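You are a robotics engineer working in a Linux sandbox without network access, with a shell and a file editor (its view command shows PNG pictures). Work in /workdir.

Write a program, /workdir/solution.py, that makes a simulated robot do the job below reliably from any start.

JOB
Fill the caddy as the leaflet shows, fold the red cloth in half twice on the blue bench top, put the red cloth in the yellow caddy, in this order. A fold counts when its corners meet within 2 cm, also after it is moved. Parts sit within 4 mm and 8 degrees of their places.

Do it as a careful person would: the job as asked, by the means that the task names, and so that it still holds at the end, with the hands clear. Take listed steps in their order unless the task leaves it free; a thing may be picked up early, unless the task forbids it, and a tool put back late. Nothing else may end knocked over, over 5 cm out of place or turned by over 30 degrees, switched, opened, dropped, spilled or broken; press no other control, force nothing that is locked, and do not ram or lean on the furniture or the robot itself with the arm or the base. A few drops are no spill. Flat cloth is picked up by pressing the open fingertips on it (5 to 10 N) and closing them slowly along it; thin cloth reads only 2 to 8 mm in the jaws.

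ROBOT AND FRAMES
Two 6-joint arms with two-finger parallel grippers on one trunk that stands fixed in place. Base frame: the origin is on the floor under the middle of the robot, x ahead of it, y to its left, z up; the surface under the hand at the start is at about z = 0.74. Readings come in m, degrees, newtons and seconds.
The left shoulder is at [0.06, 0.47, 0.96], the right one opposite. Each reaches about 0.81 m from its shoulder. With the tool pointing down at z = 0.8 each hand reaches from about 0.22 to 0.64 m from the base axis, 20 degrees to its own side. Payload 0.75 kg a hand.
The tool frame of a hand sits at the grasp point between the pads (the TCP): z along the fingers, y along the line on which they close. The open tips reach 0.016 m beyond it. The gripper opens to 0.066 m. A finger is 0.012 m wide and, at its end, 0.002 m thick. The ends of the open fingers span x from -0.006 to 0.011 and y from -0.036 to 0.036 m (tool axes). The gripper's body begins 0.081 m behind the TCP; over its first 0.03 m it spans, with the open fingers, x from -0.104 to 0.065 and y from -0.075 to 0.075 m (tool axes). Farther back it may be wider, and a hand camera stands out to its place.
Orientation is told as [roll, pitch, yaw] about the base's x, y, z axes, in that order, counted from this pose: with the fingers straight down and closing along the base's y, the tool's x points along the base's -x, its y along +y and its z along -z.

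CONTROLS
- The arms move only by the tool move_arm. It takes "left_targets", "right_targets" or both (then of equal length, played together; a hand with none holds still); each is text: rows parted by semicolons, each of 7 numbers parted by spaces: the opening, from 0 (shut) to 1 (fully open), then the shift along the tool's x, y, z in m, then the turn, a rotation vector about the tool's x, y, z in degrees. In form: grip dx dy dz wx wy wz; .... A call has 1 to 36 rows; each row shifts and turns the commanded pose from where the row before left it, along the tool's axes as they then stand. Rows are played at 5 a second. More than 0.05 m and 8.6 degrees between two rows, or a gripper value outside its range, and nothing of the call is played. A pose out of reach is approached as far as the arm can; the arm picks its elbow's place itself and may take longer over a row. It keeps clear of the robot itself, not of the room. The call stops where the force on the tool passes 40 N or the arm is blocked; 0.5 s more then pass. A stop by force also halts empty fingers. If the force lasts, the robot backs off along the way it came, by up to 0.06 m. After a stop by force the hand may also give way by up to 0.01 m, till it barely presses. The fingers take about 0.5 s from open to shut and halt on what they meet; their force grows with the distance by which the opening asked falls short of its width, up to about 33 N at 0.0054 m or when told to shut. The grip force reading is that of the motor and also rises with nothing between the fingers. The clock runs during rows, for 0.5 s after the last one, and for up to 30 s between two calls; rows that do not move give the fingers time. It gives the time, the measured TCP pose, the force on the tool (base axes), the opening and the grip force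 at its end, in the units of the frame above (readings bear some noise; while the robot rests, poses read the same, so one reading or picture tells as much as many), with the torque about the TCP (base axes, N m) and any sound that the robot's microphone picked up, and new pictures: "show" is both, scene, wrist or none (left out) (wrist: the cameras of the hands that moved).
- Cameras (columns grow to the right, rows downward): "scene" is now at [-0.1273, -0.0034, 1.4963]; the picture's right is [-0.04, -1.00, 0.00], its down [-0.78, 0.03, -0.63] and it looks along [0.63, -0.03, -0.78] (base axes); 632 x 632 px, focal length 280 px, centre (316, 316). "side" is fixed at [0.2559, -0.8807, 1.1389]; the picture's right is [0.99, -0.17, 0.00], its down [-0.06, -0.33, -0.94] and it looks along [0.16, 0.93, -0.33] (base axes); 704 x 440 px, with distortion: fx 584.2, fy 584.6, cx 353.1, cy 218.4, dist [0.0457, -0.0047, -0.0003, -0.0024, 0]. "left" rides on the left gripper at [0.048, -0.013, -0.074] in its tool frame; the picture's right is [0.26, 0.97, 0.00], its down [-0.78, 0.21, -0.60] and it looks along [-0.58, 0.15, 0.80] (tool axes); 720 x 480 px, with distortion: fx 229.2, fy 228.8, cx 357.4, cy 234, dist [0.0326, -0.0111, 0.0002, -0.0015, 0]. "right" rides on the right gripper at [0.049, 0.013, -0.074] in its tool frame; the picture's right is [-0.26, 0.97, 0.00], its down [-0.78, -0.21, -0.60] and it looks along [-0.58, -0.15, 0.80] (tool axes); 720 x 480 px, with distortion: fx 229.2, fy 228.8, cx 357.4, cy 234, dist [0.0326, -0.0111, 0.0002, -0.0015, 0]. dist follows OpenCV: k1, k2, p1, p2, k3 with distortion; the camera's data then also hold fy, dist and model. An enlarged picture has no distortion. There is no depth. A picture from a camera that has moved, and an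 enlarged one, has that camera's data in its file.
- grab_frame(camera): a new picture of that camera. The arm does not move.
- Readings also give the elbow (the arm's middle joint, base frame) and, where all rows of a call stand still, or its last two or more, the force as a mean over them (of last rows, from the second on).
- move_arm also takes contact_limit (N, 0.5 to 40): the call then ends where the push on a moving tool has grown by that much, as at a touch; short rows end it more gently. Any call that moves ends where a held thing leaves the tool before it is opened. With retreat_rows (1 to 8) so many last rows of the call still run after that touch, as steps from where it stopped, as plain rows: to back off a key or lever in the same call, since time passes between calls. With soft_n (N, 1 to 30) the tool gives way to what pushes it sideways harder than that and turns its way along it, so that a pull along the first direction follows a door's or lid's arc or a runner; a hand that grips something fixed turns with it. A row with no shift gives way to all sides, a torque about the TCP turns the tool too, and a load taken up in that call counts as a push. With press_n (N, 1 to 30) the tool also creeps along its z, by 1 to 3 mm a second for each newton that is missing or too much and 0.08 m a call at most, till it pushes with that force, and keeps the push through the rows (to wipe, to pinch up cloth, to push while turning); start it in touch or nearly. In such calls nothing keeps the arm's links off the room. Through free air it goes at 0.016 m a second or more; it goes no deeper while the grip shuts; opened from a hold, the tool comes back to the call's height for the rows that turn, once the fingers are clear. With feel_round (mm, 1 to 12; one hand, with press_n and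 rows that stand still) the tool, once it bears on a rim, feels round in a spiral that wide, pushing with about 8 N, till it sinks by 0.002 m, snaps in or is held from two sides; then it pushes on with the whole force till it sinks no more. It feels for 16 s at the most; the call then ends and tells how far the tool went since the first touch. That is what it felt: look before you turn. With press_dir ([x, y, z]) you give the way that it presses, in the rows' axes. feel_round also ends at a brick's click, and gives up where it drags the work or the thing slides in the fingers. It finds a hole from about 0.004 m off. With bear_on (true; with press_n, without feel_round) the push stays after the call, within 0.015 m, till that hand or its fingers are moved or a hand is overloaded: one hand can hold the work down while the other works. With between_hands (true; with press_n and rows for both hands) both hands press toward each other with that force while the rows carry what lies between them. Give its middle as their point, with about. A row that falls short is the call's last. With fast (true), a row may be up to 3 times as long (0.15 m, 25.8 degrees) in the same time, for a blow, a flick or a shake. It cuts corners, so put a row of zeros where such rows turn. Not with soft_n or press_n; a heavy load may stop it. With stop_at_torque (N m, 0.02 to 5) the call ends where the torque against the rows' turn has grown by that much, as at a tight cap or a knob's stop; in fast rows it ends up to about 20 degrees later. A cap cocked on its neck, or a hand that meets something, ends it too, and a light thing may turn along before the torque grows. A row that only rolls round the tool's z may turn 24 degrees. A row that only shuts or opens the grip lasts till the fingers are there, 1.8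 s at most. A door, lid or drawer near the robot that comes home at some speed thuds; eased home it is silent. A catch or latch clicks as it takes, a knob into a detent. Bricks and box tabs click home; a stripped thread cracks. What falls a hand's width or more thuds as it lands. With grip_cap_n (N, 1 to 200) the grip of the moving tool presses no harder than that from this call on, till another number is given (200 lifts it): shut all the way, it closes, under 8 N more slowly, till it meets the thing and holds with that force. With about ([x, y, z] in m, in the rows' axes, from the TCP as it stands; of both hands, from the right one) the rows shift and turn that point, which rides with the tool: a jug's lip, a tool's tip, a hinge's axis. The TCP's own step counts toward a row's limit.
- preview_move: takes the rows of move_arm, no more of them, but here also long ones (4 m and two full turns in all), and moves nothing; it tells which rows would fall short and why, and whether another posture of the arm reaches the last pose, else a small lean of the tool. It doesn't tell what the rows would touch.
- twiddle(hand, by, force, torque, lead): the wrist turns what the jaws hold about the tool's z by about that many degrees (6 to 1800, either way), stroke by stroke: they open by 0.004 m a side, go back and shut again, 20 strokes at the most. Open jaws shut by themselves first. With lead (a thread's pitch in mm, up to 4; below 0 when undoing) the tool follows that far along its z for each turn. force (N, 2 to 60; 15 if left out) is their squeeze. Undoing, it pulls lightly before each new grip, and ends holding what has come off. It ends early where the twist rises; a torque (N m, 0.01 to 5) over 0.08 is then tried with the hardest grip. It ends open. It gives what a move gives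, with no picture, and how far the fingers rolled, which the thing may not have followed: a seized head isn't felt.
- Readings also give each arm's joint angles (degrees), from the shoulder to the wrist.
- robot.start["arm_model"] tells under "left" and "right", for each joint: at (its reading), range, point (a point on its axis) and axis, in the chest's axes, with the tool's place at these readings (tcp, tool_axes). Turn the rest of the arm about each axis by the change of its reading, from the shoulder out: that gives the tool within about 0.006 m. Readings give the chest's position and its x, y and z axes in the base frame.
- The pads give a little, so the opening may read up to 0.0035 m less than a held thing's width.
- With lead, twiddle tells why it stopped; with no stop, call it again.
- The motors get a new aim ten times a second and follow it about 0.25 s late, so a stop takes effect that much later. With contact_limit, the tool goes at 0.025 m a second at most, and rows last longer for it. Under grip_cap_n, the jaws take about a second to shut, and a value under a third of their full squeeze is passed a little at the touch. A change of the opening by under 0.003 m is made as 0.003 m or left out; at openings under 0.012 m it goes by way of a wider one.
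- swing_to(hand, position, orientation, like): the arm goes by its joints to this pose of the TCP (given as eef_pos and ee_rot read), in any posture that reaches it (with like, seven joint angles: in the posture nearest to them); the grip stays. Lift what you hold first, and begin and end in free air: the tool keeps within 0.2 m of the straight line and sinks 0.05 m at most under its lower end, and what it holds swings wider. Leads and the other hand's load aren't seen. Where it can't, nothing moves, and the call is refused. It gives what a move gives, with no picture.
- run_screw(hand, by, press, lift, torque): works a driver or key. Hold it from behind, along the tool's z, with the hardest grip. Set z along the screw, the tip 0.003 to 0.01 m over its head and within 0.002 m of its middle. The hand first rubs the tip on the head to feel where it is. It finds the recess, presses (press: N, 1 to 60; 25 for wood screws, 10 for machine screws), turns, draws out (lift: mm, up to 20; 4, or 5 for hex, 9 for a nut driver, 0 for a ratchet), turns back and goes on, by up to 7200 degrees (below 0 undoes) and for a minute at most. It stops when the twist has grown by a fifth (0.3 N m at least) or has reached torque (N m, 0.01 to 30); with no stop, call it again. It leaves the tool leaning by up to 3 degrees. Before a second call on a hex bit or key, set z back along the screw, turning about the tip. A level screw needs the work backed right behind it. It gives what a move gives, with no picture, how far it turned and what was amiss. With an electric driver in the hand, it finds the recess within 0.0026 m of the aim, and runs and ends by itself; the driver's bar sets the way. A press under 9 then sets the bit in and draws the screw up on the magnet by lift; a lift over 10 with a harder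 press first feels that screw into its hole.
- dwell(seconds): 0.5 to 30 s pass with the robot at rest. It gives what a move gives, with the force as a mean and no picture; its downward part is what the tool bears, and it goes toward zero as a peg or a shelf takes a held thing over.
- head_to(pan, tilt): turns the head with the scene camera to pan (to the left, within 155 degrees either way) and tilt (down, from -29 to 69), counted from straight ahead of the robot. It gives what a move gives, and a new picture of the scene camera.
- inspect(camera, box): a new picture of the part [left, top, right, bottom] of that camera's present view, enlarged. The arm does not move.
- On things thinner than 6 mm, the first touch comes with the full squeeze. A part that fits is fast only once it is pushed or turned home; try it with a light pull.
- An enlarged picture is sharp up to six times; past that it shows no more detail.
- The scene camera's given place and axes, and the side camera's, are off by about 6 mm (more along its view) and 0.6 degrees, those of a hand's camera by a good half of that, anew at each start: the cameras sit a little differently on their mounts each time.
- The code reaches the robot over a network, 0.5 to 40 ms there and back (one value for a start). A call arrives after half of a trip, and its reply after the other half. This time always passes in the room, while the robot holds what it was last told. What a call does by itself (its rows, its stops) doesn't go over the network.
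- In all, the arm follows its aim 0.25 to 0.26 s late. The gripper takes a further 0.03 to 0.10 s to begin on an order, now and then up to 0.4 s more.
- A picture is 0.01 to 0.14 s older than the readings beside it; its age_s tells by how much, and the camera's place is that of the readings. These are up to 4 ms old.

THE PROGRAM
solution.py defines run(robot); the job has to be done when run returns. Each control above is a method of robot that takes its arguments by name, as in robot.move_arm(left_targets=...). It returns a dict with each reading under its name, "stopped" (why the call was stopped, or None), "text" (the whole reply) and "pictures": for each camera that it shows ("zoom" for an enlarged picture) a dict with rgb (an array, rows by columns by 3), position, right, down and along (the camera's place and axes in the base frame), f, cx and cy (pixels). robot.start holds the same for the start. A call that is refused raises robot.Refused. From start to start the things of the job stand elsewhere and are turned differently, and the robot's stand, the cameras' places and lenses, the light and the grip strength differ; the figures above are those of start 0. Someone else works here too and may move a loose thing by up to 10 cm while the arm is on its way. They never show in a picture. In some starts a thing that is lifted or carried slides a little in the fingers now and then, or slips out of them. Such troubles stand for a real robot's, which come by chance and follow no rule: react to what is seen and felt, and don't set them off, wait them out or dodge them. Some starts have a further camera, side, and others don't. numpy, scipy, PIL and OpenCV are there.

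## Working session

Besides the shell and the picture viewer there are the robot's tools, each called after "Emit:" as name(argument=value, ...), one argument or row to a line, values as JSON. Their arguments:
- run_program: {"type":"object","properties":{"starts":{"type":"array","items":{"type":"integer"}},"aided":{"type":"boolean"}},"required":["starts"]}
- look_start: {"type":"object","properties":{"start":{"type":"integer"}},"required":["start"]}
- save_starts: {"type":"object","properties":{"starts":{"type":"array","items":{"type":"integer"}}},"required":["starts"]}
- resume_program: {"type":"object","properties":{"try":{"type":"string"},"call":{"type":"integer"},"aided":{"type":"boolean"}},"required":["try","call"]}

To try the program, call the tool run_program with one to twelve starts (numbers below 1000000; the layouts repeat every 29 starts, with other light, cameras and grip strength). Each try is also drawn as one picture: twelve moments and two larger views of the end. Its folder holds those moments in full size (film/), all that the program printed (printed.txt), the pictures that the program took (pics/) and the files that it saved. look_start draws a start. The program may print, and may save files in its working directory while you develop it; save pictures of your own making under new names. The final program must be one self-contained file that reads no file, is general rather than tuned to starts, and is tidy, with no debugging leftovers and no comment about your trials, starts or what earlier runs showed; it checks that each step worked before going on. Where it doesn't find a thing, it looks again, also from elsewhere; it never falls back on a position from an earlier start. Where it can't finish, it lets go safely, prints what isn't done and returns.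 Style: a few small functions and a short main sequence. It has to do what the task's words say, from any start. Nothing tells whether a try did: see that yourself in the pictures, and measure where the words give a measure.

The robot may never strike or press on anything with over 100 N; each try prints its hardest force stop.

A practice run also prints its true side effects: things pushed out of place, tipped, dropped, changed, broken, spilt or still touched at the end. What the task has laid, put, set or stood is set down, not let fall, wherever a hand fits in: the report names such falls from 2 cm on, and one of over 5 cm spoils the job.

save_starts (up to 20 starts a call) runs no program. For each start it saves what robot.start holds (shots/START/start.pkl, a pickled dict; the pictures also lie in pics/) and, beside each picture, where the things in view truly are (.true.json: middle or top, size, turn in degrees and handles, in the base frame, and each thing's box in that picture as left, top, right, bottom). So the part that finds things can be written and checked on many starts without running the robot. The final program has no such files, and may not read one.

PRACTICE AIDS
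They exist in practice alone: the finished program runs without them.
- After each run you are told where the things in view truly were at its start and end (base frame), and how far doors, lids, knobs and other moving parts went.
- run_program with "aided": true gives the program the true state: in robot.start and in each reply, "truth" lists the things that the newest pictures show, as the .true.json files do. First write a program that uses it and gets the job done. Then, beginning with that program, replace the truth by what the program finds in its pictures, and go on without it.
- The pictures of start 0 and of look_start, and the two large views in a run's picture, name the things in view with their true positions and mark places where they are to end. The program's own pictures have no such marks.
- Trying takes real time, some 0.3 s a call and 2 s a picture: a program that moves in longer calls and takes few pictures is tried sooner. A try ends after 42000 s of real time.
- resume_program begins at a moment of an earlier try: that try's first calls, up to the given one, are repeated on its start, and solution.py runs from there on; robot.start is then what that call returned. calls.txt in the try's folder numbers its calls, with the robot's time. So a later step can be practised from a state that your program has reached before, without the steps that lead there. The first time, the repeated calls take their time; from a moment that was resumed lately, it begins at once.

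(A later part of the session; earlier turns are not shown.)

View /workdir/v/m0.png

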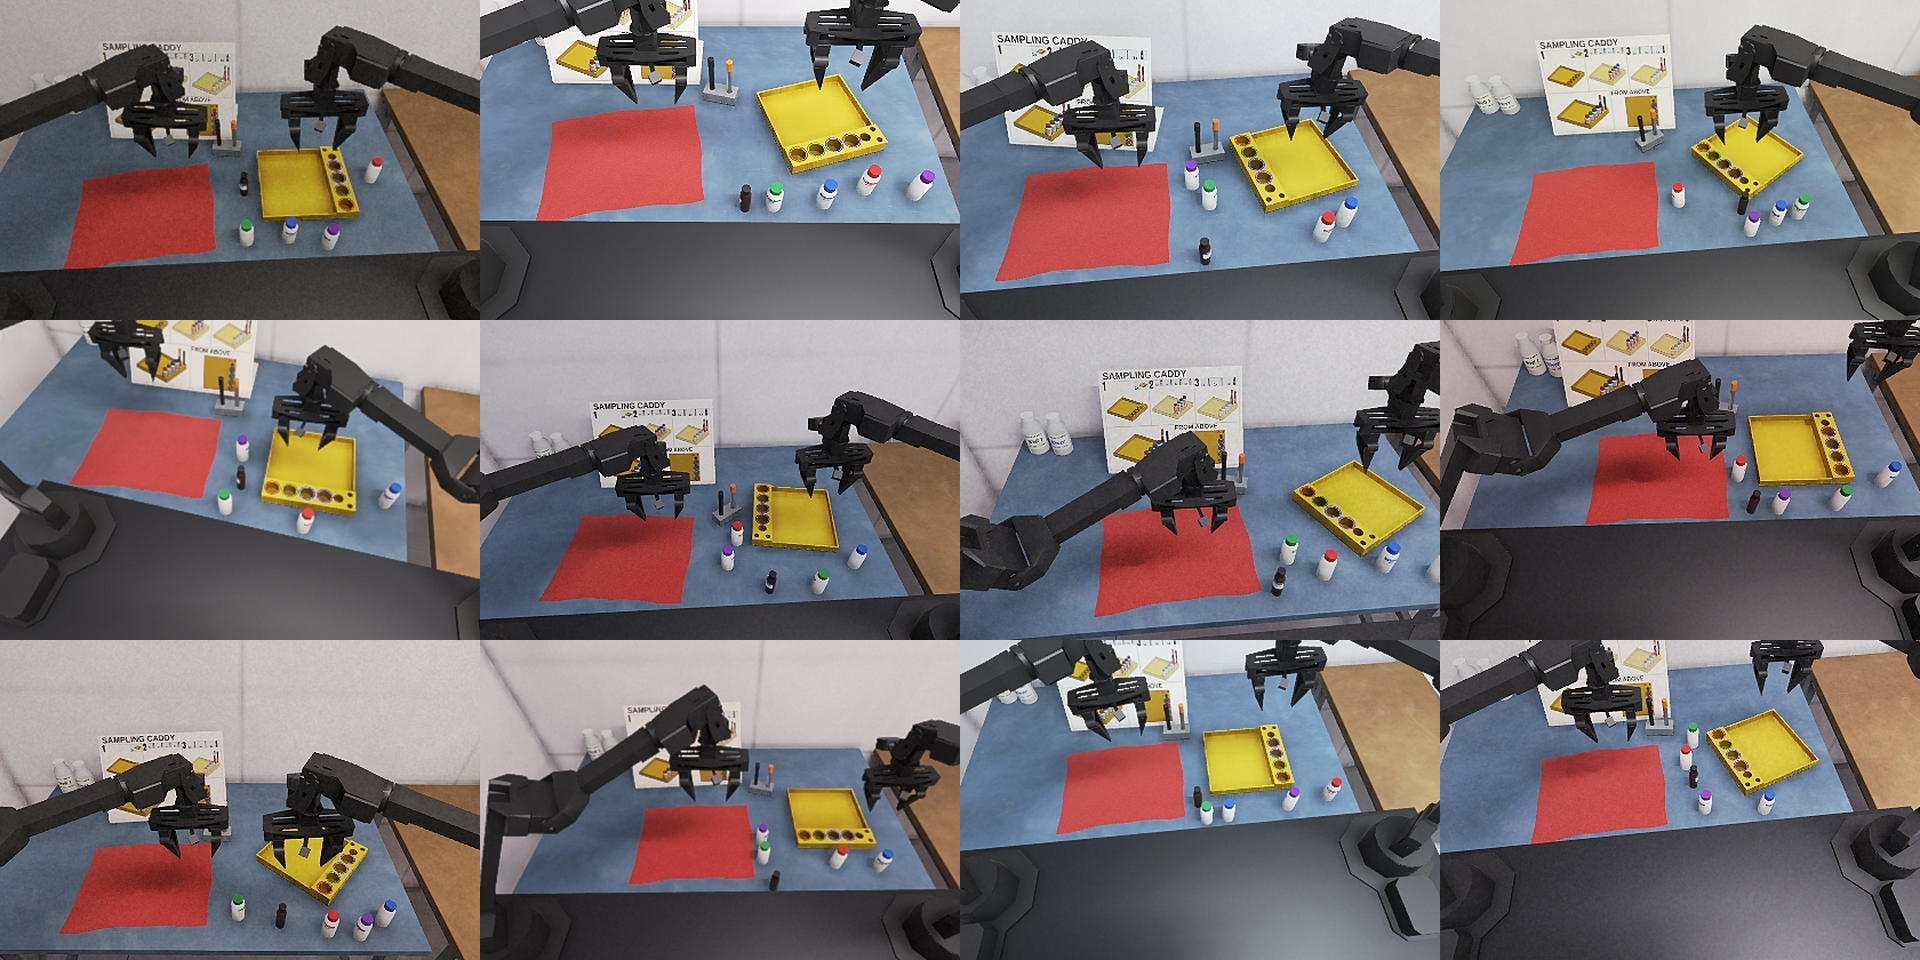

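View /workdir/v/m1.png

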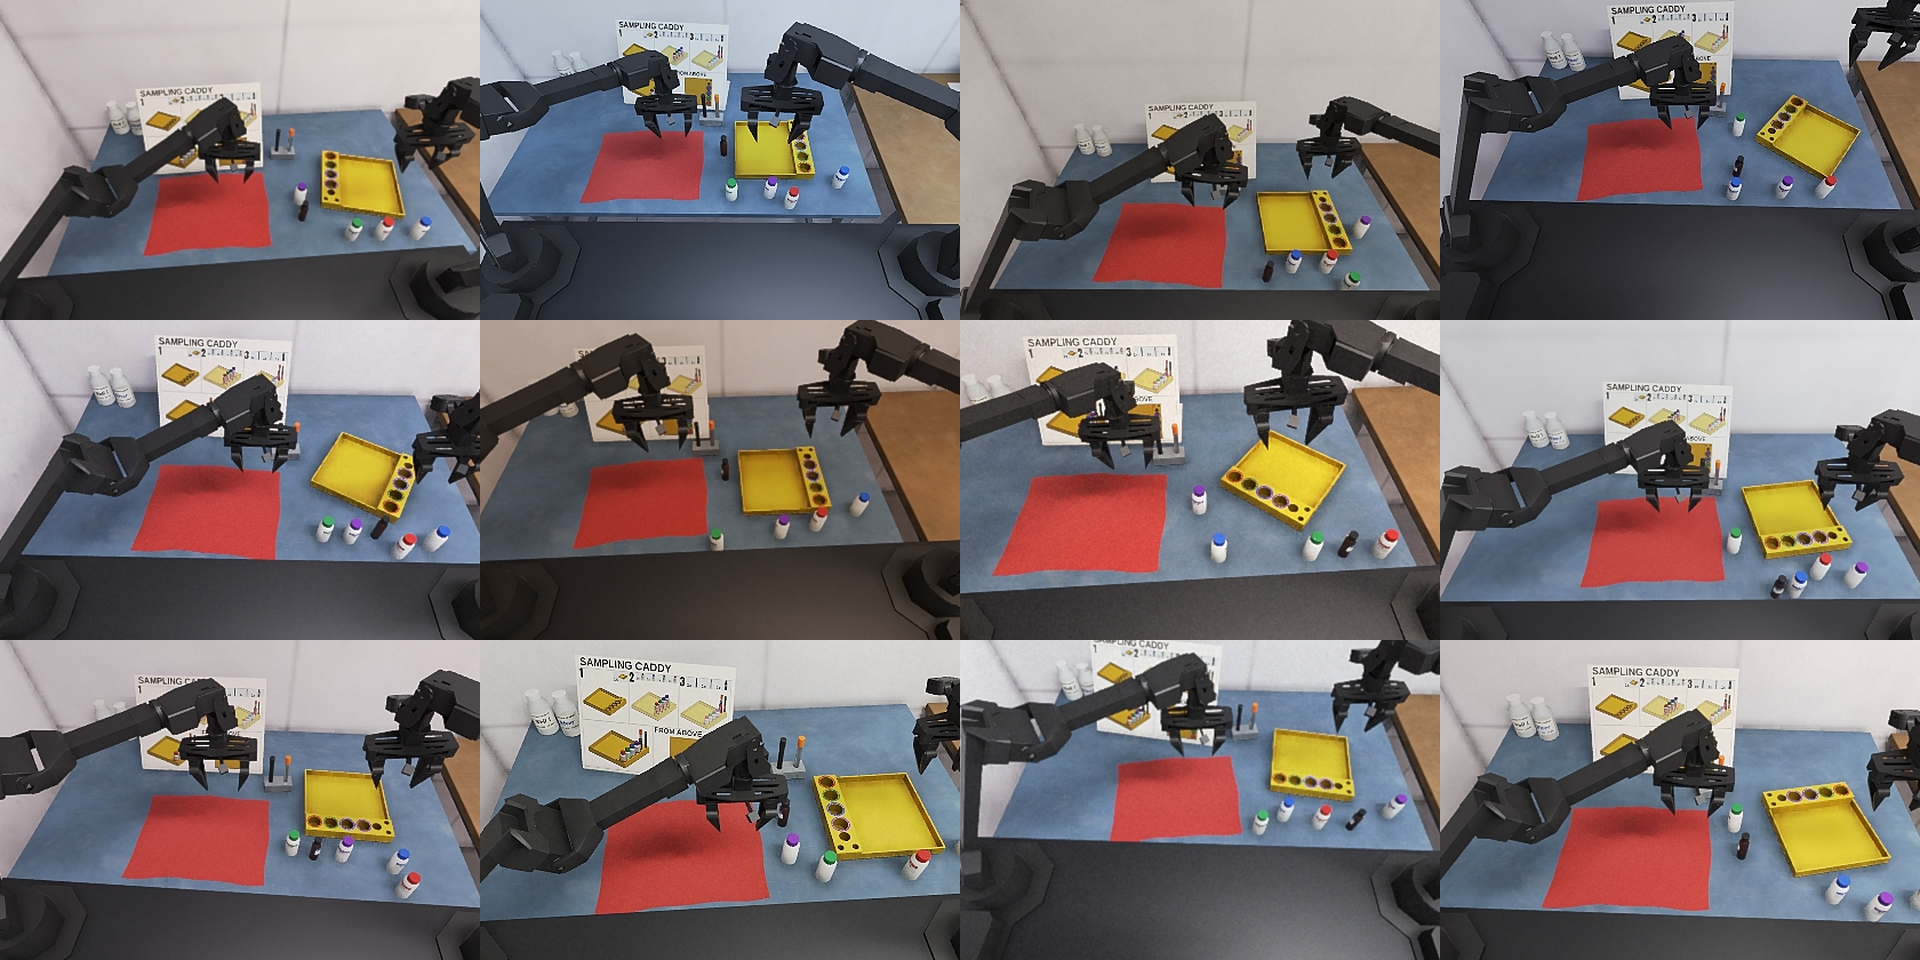

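```bash
cd /workdir; cat > tr.py <<'E'
import json,pickle
def truth(s):
    names={}
    for c in ['scene','side','left','right']:
        try:
            for t in json.load(open(f'shots/{s}/pics/000_{c}.true.json'))['things']:
                k=t['name']+('T' if 'top' in t else '')
                names.setdefault(k,t)
        except Exception as e: pass
    return names
def start(s): return pickle.load(open(f'shots/{s}/start.pkl','rb'))
E
python3 - <<'E'
from tr import *
import numpy as np
allk=set()
for s in range(32):
    n=truth(s); st=start(s); allk|=set(n)
    f=lambda k: '(%.2f,%.2f)'%tuple(n[k]['centre'][:2]) if k in n else '-'
    c=np.array(n['red cloth']['corners'])
    print(s,len(st['pictures']),'b',n['blue bench topT']['top'],n['blue bench topT']['yaw'],'cad',f('yellow caddy'),n['yellow caddy']['yaw'],'pen',f('thermometer case'),f('black labelling marker'),'cl',f('red cloth'),np.linalg.norm(c-np.roll(c,1,0),axis=1).round(2)[:2],c[:,0].min(),[f(k+' capped bottle') for k in ['red','green','blue','purple']],f('small spirit bottle'))
print(allk)
E
```

```text
0 4 b [0.56, 0.105, 0.74] -90.0 cad (0.46,-0.20) -90.0 pen (0.60,0.00) (0.61,0.05) cl (0.38,0.26) [0.3  0.38] 0.206 ['(0.47,-0.41)', '(0.28,-0.02)', '(0.28,-0.13)', '(0.26,-0.23)'] (0.43,-0.02)
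1 4 b [0.56, 0.105, 0.74] -90.0 cad (0.51,-0.23) -163.0 pen (0.60,0.00) (0.61,0.05) cl (0.40,0.27) [0.3  0.38] 0.214 ['(0.31,-0.31)', '(0.26,-0.10)', '(0.27,-0.21)', '(0.29,-0.42)'] (0.26,-0.03)
2 4 b [0.56, 0.105, 0.74] -90.0 cad (0.51,-0.28) 104.0 pen (0.56,-0.09) (0.56,-0.04) cl (0.40,0.24) [0.3  0.38] 0.241 ['(0.28,-0.30)', '(0.40,-0.05)', '(0.32,-0.37)', '(0.46,-0.01)'] (0.25,-0.03)
3 4 b [0.56, 0.105, 0.74] -90.0 cad (0.53,-0.25) 125.0 pen (0.64,0.04) (0.61,0.08) cl (0.39,0.24) [0.3  0.38] 0.221 ['(0.37,-0.02)', '(0.30,-0.34)', '(0.29,-0.28)', '(0.26,-0.20)'] (0.33,-0.19)
4 4 b [0.56, 0.305, 0.74] -90.0 cad (0.44,-0.04) -177.0 pen (0.62,0.22) (0.62,0.27) cl (0.40,0.43) [0.3  0.38] 0.226 ['(0.25,-0.05)', '(0.26,0.16)', '(0.38,-0.26)', '(0.44,0.16)'] (0.34,0.14)
5 4 b [0.56, 0.105, 0.74] -90.0 cad (0.51,-0.26) 81.0 pen (0.55,-0.06) (0.52,-0.02) cl (0.40,0.27) [0.38 0.3 ] 0.234 ['(0.42,-0.06)', '(0.26,-0.27)', '(0.32,-0.40)', '(0.34,-0.03)'] (0.26,-0.14)
6 4 b [0.61, -0.095, 0.74] -90.0 cad (0.56,-0.49) 119.0 pen (0.66,-0.17) (0.67,-0.13) cl (0.46,0.02) [0.3  0.38] 0.285 ['(0.35,-0.33)', '(0.40,-0.25)', '(0.35,-0.48)', '(0.32,-0.59)'] (0.31,-0.21)
7 4 b [0.56, -0.045, 0.74] -90.0 cad (0.46,-0.35) -90.0 pen (0.61,-0.17) (0.62,-0.12) cl (0.38,0.06) [0.3  0.38] 0.226 ['(0.36,-0.16)', '(0.26,-0.42)', '(0.33,-0.57)', '(0.25,-0.26)'] (0.25,-0.19)
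8 4 b [0.61, 0.155, 0.74] -90.0 cad (0.56,-0.21) -130.0 pen (0.65,0.07) (0.65,0.12) cl (0.46,0.30) [0.3  0.38] 0.291 ['(0.30,-0.21)', '(0.35,0.02)', '(0.33,-0.37)', '(0.29,-0.29)'] (0.32,-0.09)
9 4 b [0.56, 0.005, 0.74] -90.0 cad (0.50,-0.36) 179.0 pen (0.64,-0.16) (0.65,-0.12) cl (0.41,0.10) [0.3  0.38] 0.246 ['(0.31,-0.34)', '(0.33,-0.11)', '(0.29,-0.47)', '(0.40,-0.12)'] (0.23,-0.14)
10 4 b [0.56, 0.105, 0.74] -90.0 cad (0.46,-0.20) -90.0 pen (0.60,-0.00) (0.60,0.04) cl (0.41,0.20) [0.3  0.38] 0.246 ['(0.29,-0.43)', '(0.25,-0.05)', '(0.25,-0.11)', '(0.27,-0.30)'] (0.30,-0.03)
11 4 b [0.56, 0.105, 0.74] -90.0 cad (0.47,-0.30) 110.0 pen (0.60,-0.01) (0.60,0.04) cl (0.38,0.21) [0.3  0.38] 0.218 ['(0.44,-0.06)', '(0.53,-0.09)', '(0.26,-0.26)', '(0.28,-0.10)'] (0.37,-0.07)
12 4 b [0.56, -0.095, 0.74] -90.0 cad (0.47,-0.45) 75.0 pen (0.64,-0.23) (0.65,-0.18) cl (0.41,0.07) [0.3  0.38] 0.259 ['(0.27,-0.45)', '(0.27,-0.36)', '(0.26,-0.55)', '(0.42,-0.23)'] (0.35,-0.22)
13 4 b [0.61, 0.155, 0.74] -90.0 cad (0.51,-0.15) -90.0 pen (0.65,0.05) (0.65,0.09) cl (0.45,0.28) [0.3  0.38] 0.285 ['(0.28,-0.19)', '(0.31,-0.01)', '(0.36,-0.35)', '(0.32,-0.13)'] (0.49,0.02)
14 4 b [0.56, 0.005, 0.74] -90.0 cad (0.46,-0.30) -90.0 pen (0.61,-0.09) (0.61,-0.04) cl (0.39,0.15) [0.38 0.3 ] 0.225 ['(0.28,-0.34)', '(0.22,-0.38)', '(0.28,-0.24)', '(0.41,-0.48)'] (0.25,-0.16)
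15 4 b [0.56, 0.005, 0.74] -90.0 cad (0.49,-0.39) 52.0 pen (0.60,-0.10) (0.61,-0.05) cl (0.41,0.17) [0.3  0.38] 0.226 ['(0.27,-0.39)', '(0.50,-0.16)', '(0.26,-0.12)', '(0.27,-0.27)'] (0.33,-0.14)
16 4 b [0.56, 0.005, 0.74] -90.0 cad (0.51,-0.34) -121.0 pen (0.59,-0.12) (0.59,-0.08) cl (0.38,0.12) [0.38 0.3 ] 0.221 ['(0.24,-0.38)', '(0.29,-0.19)', '(0.27,-0.47)', '(0.28,-0.26)'] (0.30,-0.33)
17 4 b [0.56, 0.105, 0.74] -90.0 cad (0.46,-0.20) -90.0 pen (0.61,0.02) (0.61,0.07) cl (0.41,0.23) [0.3  0.38] 0.245 ['(0.28,-0.28)', '(0.23,0.01)', '(0.33,-0.41)', '(0.27,-0.17)'] (0.48,-0.02)
18 4 b [0.56, 0.105, 0.74] -90.0 cad (0.51,-0.26) 139.0 pen (0.61,0.04) (0.60,0.08) cl (0.41,0.26) [0.38 0.3 ] 0.247 ['(0.26,-0.44)', '(0.27,-0.27)', '(0.28,-0.06)', '(0.42,-0.02)'] (0.27,-0.35)
19 4 b [0.56, 0.005, 0.74] -90.0 cad (0.48,-0.32) -172.0 pen (0.60,-0.10) (0.61,-0.05) cl (0.42,0.09) [0.3  0.38] 0.254 ['(0.29,-0.35)', '(0.37,-0.13)', '(0.24,-0.28)', '(0.27,-0.43)'] (0.23,-0.23)
20 4 b [0.56, 0.055, 0.74] -90.0 cad (0.54,-0.26) 178.0 pen (0.61,-0.07) (0.61,-0.02) cl (0.40,0.17) [0.3  0.38] 0.242 ['(0.25,-0.37)', '(0.36,-0.09)', '(0.32,-0.36)', '(0.35,-0.23)'] (0.34,-0.15)
21 4 b [0.56, -0.045, 0.74] -90.0 cad (0.45,-0.41) 91.0 pen (0.61,-0.24) (0.61,-0.19) cl (0.38,0.08) [0.3  0.38] 0.209 ['(0.28,-0.44)', '(0.28,-0.24)', '(0.33,-0.59)', '(0.33,-0.17)'] (0.44,-0.17)
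22 4 b [0.56, 0.005, 0.74] -90.0 cad (0.53,-0.32) 172.0 pen (0.66,-0.13) (0.66,-0.08) cl (0.39,0.11) [0.3  0.38] 0.209 ['(0.30,-0.31)', '(0.27,-0.14)', '(0.32,-0.21)', '(0.34,-0.52)'] (0.29,-0.40)
23 4 b [0.56, 0.005, 0.74] -90.0 cad (0.48,-0.35) 12.0 pen (0.61,-0.08) (0.60,-0.04) cl (0.39,0.13) [0.3  0.38] 0.227 ['(0.27,-0.54)', '(0.48,-0.12)', '(0.28,-0.34)', '(0.24,-0.42)'] (0.39,-0.14)
24 4 b [0.56, 0.105, 0.74] -90.0 cad (0.48,-0.22) 166.0 pen (0.60,0.02) (0.61,0.06) cl (0.39,0.22) [0.3  0.38] 0.214 ['(0.28,-0.27)', '(0.26,-0.11)', '(0.36,-0.40)', '(0.43,-0.02)'] (0.53,-0.03)
25 4 b [0.56, 0.105, 0.74] -90.0 cad (0.46,-0.20) -90.0 pen (0.60,-0.02) (0.59,0.03) cl (0.40,0.22) [0.3  0.38] 0.24 ['(0.27,-0.33)', '(0.27,-0.05)', '(0.34,-0.42)', '(0.27,-0.19)'] (0.24,-0.24)
26 4 b [0.56, 0.105, 0.74] -90.0 cad (0.47,-0.22) 0.0 pen (0.61,-0.02) (0.60,0.02) cl (0.41,0.27) [0.3  0.38] 0.259 ['(0.28,-0.31)', '(0.30,-0.06)', '(0.36,-0.40)', '(0.26,-0.13)'] (0.48,-0.03)
27 4 b [0.56, 0.105, 0.74] -90.0 cad (0.49,-0.24) 166.0 pen (0.61,0.02) (0.61,0.07) cl (0.41,0.23) [0.3  0.38] 0.25 ['(0.29,-0.23)', '(0.28,-0.08)', '(0.28,-0.35)', '(0.54,-0.02)'] (0.36,-0.01)
28 4 b [0.56, 0.005, 0.74] -90.0 cad (0.56,-0.34) -178.0 pen (0.59,-0.17) (0.60,-0.12) cl (0.42,0.15) [0.3  0.38] 0.247 ['(0.34,-0.41)', '(0.45,-0.54)', '(0.35,-0.31)', '(0.45,-0.12)'] (0.34,-0.25)
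29 4 b [0.56, 0.105, 0.74] -90.0 cad (0.46,-0.20) -90.0 pen (0.60,0.00) (0.61,0.05) cl (0.38,0.26) [0.3  0.38] 0.206 ['(0.47,-0.41)', '(0.28,-0.02)', '(0.28,-0.13)', '(0.26,-0.23)'] (0.43,-0.02)
30 4 b [0.56, 0.105, 0.74] -90.0 cad (0.51,-0.23) -163.0 pen (0.60,0.00) (0.61,0.05) cl (0.40,0.27) [0.3  0.38] 0.214 ['(0.31,-0.31)', '(0.26,-0.10)', '(0.27,-0.21)', '(0.29,-0.42)'] (0.26,-0.03)
31 4 b [0.56, 0.105, 0.74] -90.0 cad (0.51,-0.28) 104.0 pen (0.56,-0.09) (0.56,-0.04) cl (0.40,0.24) [0.3  0.38] 0.241 ['(0.28,-0.30)', '(0.40,-0.05)', '(0.32,-0.37)', '(0.46,-0.01)'] (0.25,-0.03)
{'blue capped bottle', 'yellow caddy', 'thermometer case', 'leaflet', 'red capped bottle', 'red cloth', 'yellow caddyT', 'small spirit bottle', 'blue bench topT', 'black labelling marker', 'purple capped bottle', 'pen stand', 'green capped bottle'}
```

```bash
cd /workdir; cat > solution.py <<'E'
import numpy as np
def show(r):
    print({k:(v if k not in('pictures','arm_model') else list(v)) for k,v in r.items() if k!='text'}); print(r['text'][:1500])
def run(robot):
    print(dir(robot))
    print(robot.start.get('truth'))
    r=robot.swing_to(hand='left',position=[0.25,0.65,1.1],orientation=[0,0,0]); show(r)
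    r=robot.swing_to(hand='right',position=[0.25,-0.65,1.1],orientation=[0,0,0]); show(r)
    r=robot.head_to(pan=10,tilt=40); show(r)
    p=r['pictures']['scene']
    def pr(X):
        d=np.array(X)-p['position']; return p['cx']+p['f']*d@p['right']/(d@p['along']),p['cy']+p['f']*d@p['down']/(d@p['along'])
    u,v=pr([0.72,0.28,0.87])
    r=robot.inspect(camera='scene',box=[int(u-70),int(v-60),int(u+70),int(v+60)]); show(r)
    print({k:(v if k!='rgb' else v.shape) for k,v in r['pictures']['zoom'].items()})
    u,v=pr([0.455,-0.2,0.77])
    r=robot.inspect(camera='scene',box=[int(u-70),int(v-70),int(u+70),int(v+70)])
    print({k:(v if k!='rgb' else v.shape) for k,v in r['pictures']['zoom'].items()})
    u,v=pr([0.6,0.02,0.8])
    r=robot.inspect(camera='scene',box=[int(u-50),int(v-50),int(u+50),int(v+50)])
    print({k:(v if k!='rgb' else v.shape) for k,v in r['pictures']['zoom'].items()})
    r=robot.inspect(camera='side',box=[420,60,620,260])
    r=robot.inspect(camera='side',box=[300,240,560,440])
    r=robot.inspect(camera='right',box=[260,100,500,300])
    print({k:(v if k!='rgb' else v.shape) for k,v in r['pictures']['zoom'].items()})
    r=robot.preview_move(right_targets='1 -0.5 0.3 0.1 0 0 0'); show(r)
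    r=robot.move_arm(right_targets='1 -0.04 0 0 0 0 0;1 -0.04 0 0 0 0 0;1 0 0 0 0 0 0',show='wrist'); show(r)
    r=robot.dwell(seconds=1); show(r)
E
```

```text
(no output)
```

Emit:
run_program(
  starts=[0],
  aided=true,
)

```text
start 0: the program ran to its end; ended at 9 s after 12 calls; force stops 0; side effects: none; picture: runs/003_start0/film.png
truly, at the start (base frame, m): red capped bottle middle [0.466, -0.406, 0.782], turned 95.0 degrees; green capped bottle middle [0.276, -0.023, 0.782], turned 20.0 degrees; blue capped bottle middle [0.278, -0.134, 0.782], turned -75.0 degrees; purple capped bottle middle [0.255, -0.233, 0.782], turned -173.0 degrees; small spirit bottle middle [0.432, -0.023, 0.785], turned -126.0 degrees; thermometer case middle [0.602, 0.0, 0.807], turned -98.0 degrees; black labelling marker middle [0.609, 0.048, 0.807], turned -98.0 degrees; red cloth middle [0.384, 0.258, 0.741], its own corners [[0.206, 0.435, 0.741], [0.256, 0.056, 0.742], [0.553, 0.086, 0.741], [0.503, 0.464, 0.741]], 100% lying open; blue bench top top [0.56, 0.105, 0.74], turned -90.0 degrees; yellow caddy top [0.455, -0.172, 0.745], turned -90.0 degrees; yellow caddy middle [0.455, -0.2, 0.757], turned -90.0 degrees; pen stand middle [0.606, 0.024, 0.755], turned -98.0 degrees
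truly, at the end (base frame, m): red capped bottle middle [0.466, -0.406, 0.782], turned 95.0 degrees; green capped bottle middle [0.276, -0.023, 0.782], turned 20.0 degrees; blue capped bottle middle [0.278, -0.134, 0.782], turned -75.0 degrees; purple capped bottle middle [0.255, -0.233, 0.782], turned -173.0 degrees; small spirit bottle middle [0.432, -0.023, 0.785], turned -126.0 degrees; thermometer case middle [0.602, 0.0, 0.807], turned -98.0 degrees; black labelling marker middle [0.609, 0.048, 0.807], turned -98.0 degrees; red cloth middle [0.384, 0.258, 0.741], its own corners [[0.206, 0.435, 0.741], [0.256, 0.056, 0.742], [0.553, 0.086, 0.741], [0.503, 0.464, 0.741]], 100% lying open; blue bench top top [0.56, 0.105, 0.74], turned -90.0 degrees; yellow caddy top [0.455, -0.172, 0.745], turned -90.0 degrees; blue cool pack middle [0.31, -0.905, 0.748], turned -6.0 degrees
truth': [{'name': 'red capped bottle', 'centre': [0.466, -0.406, 0.782], 'size': [0.035, 0.035, 0.085], 'yaw': 95.0, 'tilt': 0, 'foot_top_z': [0.74, 0.825]}, {'name': 'green capped bottle', 'centre': [0.276, -0.023, 0.782], 'size': [0.035, 0.035, 0.085], 'yaw': 20.0, 'tilt': 0, 'foot_top_z': [0.74, 0.825]}, {'name': 'blue capped bottle', 'centre': [0.278, -0.134, 0.782], 'size': [0.035, 0.035, 0.085], 'yaw': -75.0, 'tilt': 0, 'foot_top_z': [0.74, 0.825]}, {'name': 'purple capped bottle', 'centre': [0.255, -0.233, 0.782], 'size': [0.035, 0.035, 0.085], 'yaw': -173.0, 'tilt': 0, 'foot_top_z': [0.74, 0.825]}, {'name': 'small spirit bottle', 'centre': [0.432, -0.023, 0.785], 'size': [0.025, 0.025, 0.089], 'yaw': -126.0, 'tilt': 0, 'foot_top_z': [0.74, 0.829]}, {'name': 'thermometer case', 'centre': [0.602, 0.0, 0.807], 'size': [0.016, 0.016, 0.125], 'yaw': -98.0, 'tilt': 0, 'foot_top_z': [0.745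, 0.87]}, {'name': 'black labelling marker', 'centre': [0.609, 0.048, 0.807], 'size': [0.016, 0.016, 0.125], 'yaw': -98.0, 'tilt': 0, 'foot_top_z': [0.745, 0.87]}, {'name': 'red cloth', 'centre': [0.384, 0.258, 0.741], 'corners': [[0.553, 0.086, 0.741], [0.503, 0.464, 0.741], [0.206, 0.435, 0.741], [0.256, 0.056, 0.742]], 'top_z': 0.743, 'own_corners': [[0.206, 0.435, 0.741], [0.256, 0.056, 0.742], [0.553, 0.086, 0.741], [0.503, 0.464, 0.741]], 'lies_open': 1.0}, {'name': 'blue bench top', 'top': [0.56, 0.105, 0.74], 'size': [1.23, 0.7], 'yaw': -90.0}, {'name': 'yellow caddy', 'top': [0.455, -0.172, 0.745], 'size': [0.196, 0.24], 'yaw': -90.0}, {'name': 'blue cool pack', 'centre': [0.31, -0.905, 0.748], 'size': [0.095, 0.052, 0.017], 'yaw': -6.0, 'tilt': 0, 'foot_top_z': [0.74, 0.757]}], 'pictures': []}
time_s: 9.0
left_eef_pos: [0.2529, 0.6522, 1.0937]
left_ee_rot: [-0.6, 0.9, 0.0]
left_force: [5.5, 4.9, 2.8]
left_mean force: [5.79, 4.85, 2.64]
left_torque: [0.17, -0.1, 0.06]
left_finger_gap: 0.066
left_gripper_force: 0.0
left_joint angles: [-43.2, -16.7, 0.0, 101.2, -0.2, 96.6, -43.3]
left_elbow: [0.0391, 0.45, 1.2639]
right_eef_pos: [0.3284, -0.6486, 1.0956]
right_ee_rot: [0.3, 0.4, 0.2]
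right_force: [-7.3, 4.7, -7.2]
right_mean force: [-8.32, 4.65, -7.5]
right_torque: [-0.13, -0.26, 0.04]
right_finger_gap: 0.066
right_gripper_force: 0.0
right_joint angles: [-33.6, -6.4, 0.0, 90.5, 0.0, 96.4, -33.9]
right_elbow: [0.081, -0.4839, 1.2651]
chest position: [-0.0, -0.0001, 0.9599]
chest axes: [[1.0, 0.0, 0.0], [0.0, 1.0, 0.0], [0.0, 0.0, 1.0]]
head pan, tilt: [10.0, 40.0]
```

```bash
cd /workdir; ls -R runs/003_start0; cat runs/003_start0/calls.txt; cut -c1-900 runs/003_start0/printed.txt | grep -v '^left_\|^right_\|^chest\|^head\|^time'
```

```text
runs/003_start0:
calls.txt
film
film.png
pics
printed.txt
solution.py

runs/003_start0/film:
00_0s.png
01_0s.png
02_5s.png
03_5s.png
04_5s.png
05_5s.png
06_6s.png
07_6s.png
08_6s.png
09_6s.png
10_9s.png
11_9s.png

runs/003_start0/pics:
000_left.json
000_left.png
000_right.json
000_right.png
000_scene.json
000_scene.png
000_side.json
000_side.png
004_scene.json
004_scene.png
005_zoom.json
005_zoom.png
006_zoom.json
006_zoom.png
007_zoom.json
007_zoom.png
008_zoom.json
008_zoom.png
009_zoom.json
009_zoom.png
010_zoom.json
010_zoom.png
012_right.json
012_right.png
1 2.6 s swing_to
2 5.2 s swing_to
3 6.3 s head_to
4 6.3 s inspect
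5 6.3 s inspect
6 6.3 s inspect
7 6.3 s inspect
8 6.4 s inspect
9 6.4 s inspect
10 6.4 s preview_move
11 7.5 s move_arm
12 9.0 s dwell
['Refused', '__class__', '__copy__', '__deepcopy__', '__delattr__', '__dict__', '__dir__', '__doc__', '__eq__', '__firstlineno__', '__format__', '__ge__', '__getattr__', '__getattribute__', '__getstate__', '__gt__', '__hash__', '__init__', '__init_subclass__', '__le__', '__lt__', '__module__', '__ne__', '__new__', '__reduce__', '__reduce_ex__', '__repr__', '__setattr__', '__sizeof__', '__static_attributes__', '__str__', '__subclasshook__', '__weakref__', '_answer', '_n', 'start']
[{'name': 'red capped bottle', 'centre': [0.466, -0.406, 0.782], 'size': [0.035, 0.035, 0.085], 'yaw': 95.0, 'tilt': 0, 'foot_top_z': [0.74, 0.825]}, {'name': 'green capped bottle', 'centre': [0.276, -0.023, 0.782], 'size': [0.035, 0.035, 0.085], 'yaw': 20.0, 'tilt': 0, 'foot_top_z': [0.74, 0.825]}, {'name': 'blue capped bottle', 'centre': [0.278, -0.134, 0.782], 'size': [0.035, 0.035, 0.085], 'yaw': -75.0, 'tilt': 0, 'foot_top_z': [0.74, 0.825]}, {'name': 'purple capped bottle', 'centre': [0.255, -0.233, 0.782], 'size': [0.035, 0.035, 0.085], 'yaw': -173.0, 'tilt': 0, 'foot_top_z': [0.74, 0.825]}, {'name': 'small spirit bottle', 'centre': [0.432, -0.023, 0.785], 'size': [0.025, 0.025, 0.089], 'yaw': -126.0, 'tilt': 0, 'foot_top_z': [0.74, 0.829]}, {'name': 'thermometer case', 'centre': [0.602, 0.0, 0.807], 'size': [0.016, 0.016, 0.125], 'yaw': -98.0, 'tilt': 0, 'foot_top_z': [0.745, 0.8
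{'stopped': None, 'time_s': 2.6, 'left_eef_pos': [0.2541, 0.6529, 1.0941], 'left_ee_rot': [-0.5, 0.8, -0.1], 'left_force': [8.2, 6.7, 4.1], 'left_torque': [0.25, -0.19, 0.05], 'left_finger_gap': 0.066, 'left_gripper_force': 0.0, 'left_joint angles': [-43.1, -16.6, 0.0, 101.0, -0.2, 96.6, -43.3], 'left_elbow': [0.0391, 0.45, 1.2649], 'right_eef_pos': [0.3177, -0.1565, 1.05], 'right_ee_rot': [-0.5, 0.5, 0.0], 'right_force': [-2.2, -1.0, -0.7], 'right_torque': [0.13, -0.17, -0.01], 'right_finger_gap': 0.066, 'right_gripper_force': 0.1, 'right_joint angles': [50.6, 9.5, 0.0, 79.8, 0.1, 91.4, 50.5], 'right_elbow': [0.1288, -0.3859, 1.246], 'chest position': [-0.0, -0.0001, 0.9599], 'chest axes': [[1.0, 0.0001, 0.0], [-0.0001, 1.0, 0.0], [0.0, 0.0, 1.0]], 'head pan, tilt': [-2.4, 51.0], 'truth': [{'name': 'red capped bottle', 'centre': [0.466, -0.406, 0.782], 'size': [0.035, 0.035, 0.085], 'ya
{'stopped': None, 'time_s': 5.2, 'left_eef_pos': [0.2537, 0.6526, 1.0939], 'left_ee_rot': [-0.6, 0.8, 0.0], 'left_force': [7.0, 5.9, 4.2], 'left_torque': [0.21, -0.17, 0.02], 'left_finger_gap': 0.066, 'left_gripper_force': 0.0, 'left_joint angles': [-43.2, -16.7, 0.0, 101.1, -0.2, 96.6, -43.3], 'left_elbow': [0.0391, 0.45, 1.2639], 'right_eef_pos': [0.2542, -0.6522, 1.0941], 'right_ee_rot': [0.7, 0.7, 0.2], 'right_force': [8.2, -7.0, 4.3], 'right_torque': [-0.18, -0.28, -0.02], 'right_finger_gap': 0.066, 'right_gripper_force': 0.0, 'right_joint angles': [-43.2, -16.6, 0.0, 101.1, 0.0, 96.6, -43.5], 'right_elbow': [0.0391, -0.4501, 1.2642], 'chest position': [-0.0, -0.0001, 0.9599], 'chest axes': [[1.0, 0.0, 0.0], [0.0, 1.0, 0.0], [0.0, 0.0, 1.0]], 'head pan, tilt': [-2.4, 51.0], 'truth': [{'name': 'red capped bottle', 'centre': [0.466, -0.406, 0.782], 'size': [0.035, 0.035, 0.085], 'yaw'
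{'stopped': None, 'time_s': 6.3, 'left_eef_pos': [0.2535, 0.6525, 1.0938], 'left_ee_rot': [-0.6, 0.8, 0.0], 'left_force': [7.0, 5.3, 3.3], 'left_torque': [0.24, -0.18, 0.06], 'left_finger_gap': 0.066, 'left_gripper_force': 0.0, 'left_joint angles': [-43.2, -16.7, 0.0, 101.1, -0.2, 96.6, -43.3], 'left_elbow': [0.0391, 0.45, 1.2639], 'right_eef_pos': [0.2538, -0.6521, 1.0939], 'right_ee_rot': [0.7, 0.7, 0.2], 'right_force': [7.4, -7.1, 3.1], 'right_torque': [-0.19, -0.23, -0.03], 'right_finger_gap': 0.066, 'right_gripper_force': 0.0, 'right_joint angles': [-43.2, -16.7, 0.0, 101.1, 0.0, 96.6, -43.5], 'right_elbow': [0.0391, -0.4501, 1.2642], 'chest position': [-0.0, -0.0001, 0.9599], 'chest axes': [[1.0, 0.0, 0.0], [0.0, 1.0, 0.0], [0.0, 0.0, 1.0]], 'head pan, tilt': [10.0, 40.0], 'truth': [{'name': 'red capped bottle', 'centre': [0.466, -0.406, 0.782], 'size': [0.035, 0.035, 0.085], 'yaw'
{'stopped': None, '4.51 times; it has an f, cx and cy of its own': '', 'truth': [{'name': 'red capped bottle', 'centre': [0.466, -0.406, 0.782], 'size': [0.035, 0.035, 0.085], 'yaw': 95.0, 'tilt': 0, 'foot_top_z': [0.74, 0.825]}, {'name': 'green capped bottle', 'centre': [0.276, -0.023, 0.782], 'size': [0.035, 0.035, 0.085], 'yaw': 20.0, 'tilt': 0, 'foot_top_z': [0.74, 0.825]}, {'name': 'blue capped bottle', 'centre': [0.278, -0.134, 0.782], 'size': [0.035, 0.035, 0.085], 'yaw': -75.0, 'tilt': 0, 'foot_top_z': [0.74, 0.825]}, {'name': 'purple capped bottle', 'centre': [0.255, -0.233, 0.782], 'size': [0.035, 0.035, 0.085], 'yaw': -173.0, 'tilt': 0, 'foot_top_z': [0.74, 0.825]}, {'name': 'small spirit bottle', 'centre': [0.432, -0.023, 0.785], 'size': [0.025, 0.025, 0.089], 'yaw': -126.0, 'tilt': 0, 'foot_top_z': [0.74, 0.829]}, {'name': 'thermometer case', 'centre': [0.602, 0.0, 0.807], '
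4.51 times; it has an f, cx and cy of its own
{'position': array([-0.1189,  0.0155,  1.5125]), 'right': array([ 0.1728, -0.985 ,  0.    ]), 'down': array([-0.6333, -0.1111, -0.7659]), 'along': array([ 0.7544,  0.1324, -0.643 ]), 'f': 1263.8, 'cx': 451.4, 'cy': 397.3, 'age_s': 0.017, 'rgb': (632, 632, 3)}
{'position': array([-0.1189,  0.0155,  1.5125]), 'right': array([ 0.1728, -0.9849,  0.    ]), 'down': array([-0.6333, -0.1111, -0.7659]), 'along': array([ 0.7544,  0.1324, -0.643 ]), 'f': 1263.8, 'cx': -126.4, 'cy': -9.0, 'age_s': 0.027, 'rgb': (632, 632, 3)}
{'position': array([-0.1189,  0.0155,  1.5125]), 'right': array([ 0.1729, -0.9849,  0.    ]), 'down': array([-0.6333, -0.1111, -0.7659]), 'along': array([ 0.7544,  0.1324, -0.643 ]), 'f': 1769.3, 'cx': 107.4, 'cy': 158.0, 'age_s': 0.047, 'rgb': (632, 632, 3)}
{'position': array([ 0.2057, -0.6411,  1.1685]), 'right': array([0.2531, 0.9674, 0.0099]), 'down': array([ 0.7837, -0.211 ,  0.5842]), 'along': array([ 0.5673, -0.1402, -0.8115]), 'f': 555.6, 'cx': 305.6, 'cy': 322.3, 'age_s': 0.041, 'rgb': (482, 720, 3)}
{'stopped': None, 'right hand would fall short': 'row 1 (row 1: the arm is stretched; short by 0.174 m and 0.0 degrees; no clear posture reaches the last pose from here)', 'truth': [{'name': 'red capped bottle', 'centre': [0.466, -0.406, 0.782], 'size': [0.035, 0.035, 0.085], 'yaw': 95.0, 'tilt': 0, 'foot_top_z': [0.74, 0.825]}, {'name': 'green capped bottle', 'centre': [0.276, -0.023, 0.782], 'size': [0.035, 0.035, 0.085], 'yaw': 20.0, 'tilt': 0, 'foot_top_z': [0.74, 0.825]}, {'name': 'blue capped bottle', 'centre': [0.278, -0.134, 0.782], 'size': [0.035, 0.035, 0.085], 'yaw': -75.0, 'tilt': 0, 'foot_top_z': [0.74, 0.825]}, {'name': 'purple capped bottle', 'centre': [0.255, -0.233, 0.782], 'size': [0.035, 0.035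, 0.085], 'yaw': -173.0, 'tilt': 0, 'foot_top_z': [0.74, 0.825]}, {'name': 'small spirit bottle', 'centre': [0.432, -0.023, 0.785], 'size': [0.025, 0.025, 0.089], 'yaw': -126.0, '
right hand would fall short: row 1 (row 1: the arm is stretched; short by 0.174 m and 0.0 degrees; no clear posture reaches the last pose from here)
{'stopped': None, 'time_s': 7.5, 'left_eef_pos': [0.2533, 0.6523, 1.0937], 'left_ee_rot': [-0.6, 0.9, 0.0], 'left_force': [5.7, 4.2, 2.8], 'left_torque': [0.18, -0.09, 0.06], 'left_finger_gap': 0.066, 'left_gripper_force': 0.0, 'left_joint angles': [-43.2, -16.7, 0.0, 101.2, -0.2, 96.6, -43.3], 'left_elbow': [0.0391, 0.45, 1.2639], 'right_eef_pos': [0.3282, -0.6485, 1.0952], 'right_ee_rot': [0.3, 0.5, 0.2], 'right_force': [-7.8, 5.7, -7.6], 'right_torque': [-0.2, -0.26, 0.03], 'right_finger_gap': 0.066, 'right_gripper_force': 0.0, 'right_joint angles': [-33.7, -6.4, 0.0, 90.6, 0.0, 96.4, -33.9], 'right_elbow': [0.081, -0.4839, 1.2651], "right joints allow a turn about the tool's z of": [200.0, -140.0], 'chest position': [-0.0, -0.0001, 0.9599], 'chest axes': [[1.0, 0.0, 0.0], [0.0, 1.0, 0.0], [0.0, 0.0, 1.0]], 'head pan, tilt': [10.0, 40.0], 'truth': [{'name': 'red capped bottle', 'centr
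right joints allow a turn about the tool's z of: [200.0, -140.0]
{'stopped': None, 'time_s': 9.0, 'left_eef_pos': [0.2529, 0.6522, 1.0937], 'left_ee_rot': [-0.6, 0.9, 0.0], 'left_force': [5.5, 4.9, 2.8], 'left_mean force': [5.79, 4.85, 2.64], 'left_torque': [0.17, -0.1, 0.06], 'left_finger_gap': 0.066, 'left_gripper_force': 0.0, 'left_joint angles': [-43.2, -16.7, 0.0, 101.2, -0.2, 96.6, -43.3], 'left_elbow': [0.0391, 0.45, 1.2639], 'right_eef_pos': [0.3284, -0.6486, 1.0956], 'right_ee_rot': [0.3, 0.4, 0.2], 'right_force': [-7.3, 4.7, -7.2], 'right_mean force': [-8.32, 4.65, -7.5], 'right_torque': [-0.13, -0.26, 0.04], 'right_finger_gap': 0.066, 'right_gripper_force': 0.0, 'right_joint angles': [-33.6, -6.4, 0.0, 90.5, 0.0, 96.4, -33.9], 'right_elbow': [0.081, -0.4839, 1.2651], 'chest position': [-0.0, -0.0001, 0.9599], 'chest axes': [[1.0, 0.0, 0.0], [0.0, 1.0, 0.0], [0.0, 0.0, 1.0]], 'head pan, tilt': [10.0, 40.0], 'truth': [{'name': 'red capped bot
```

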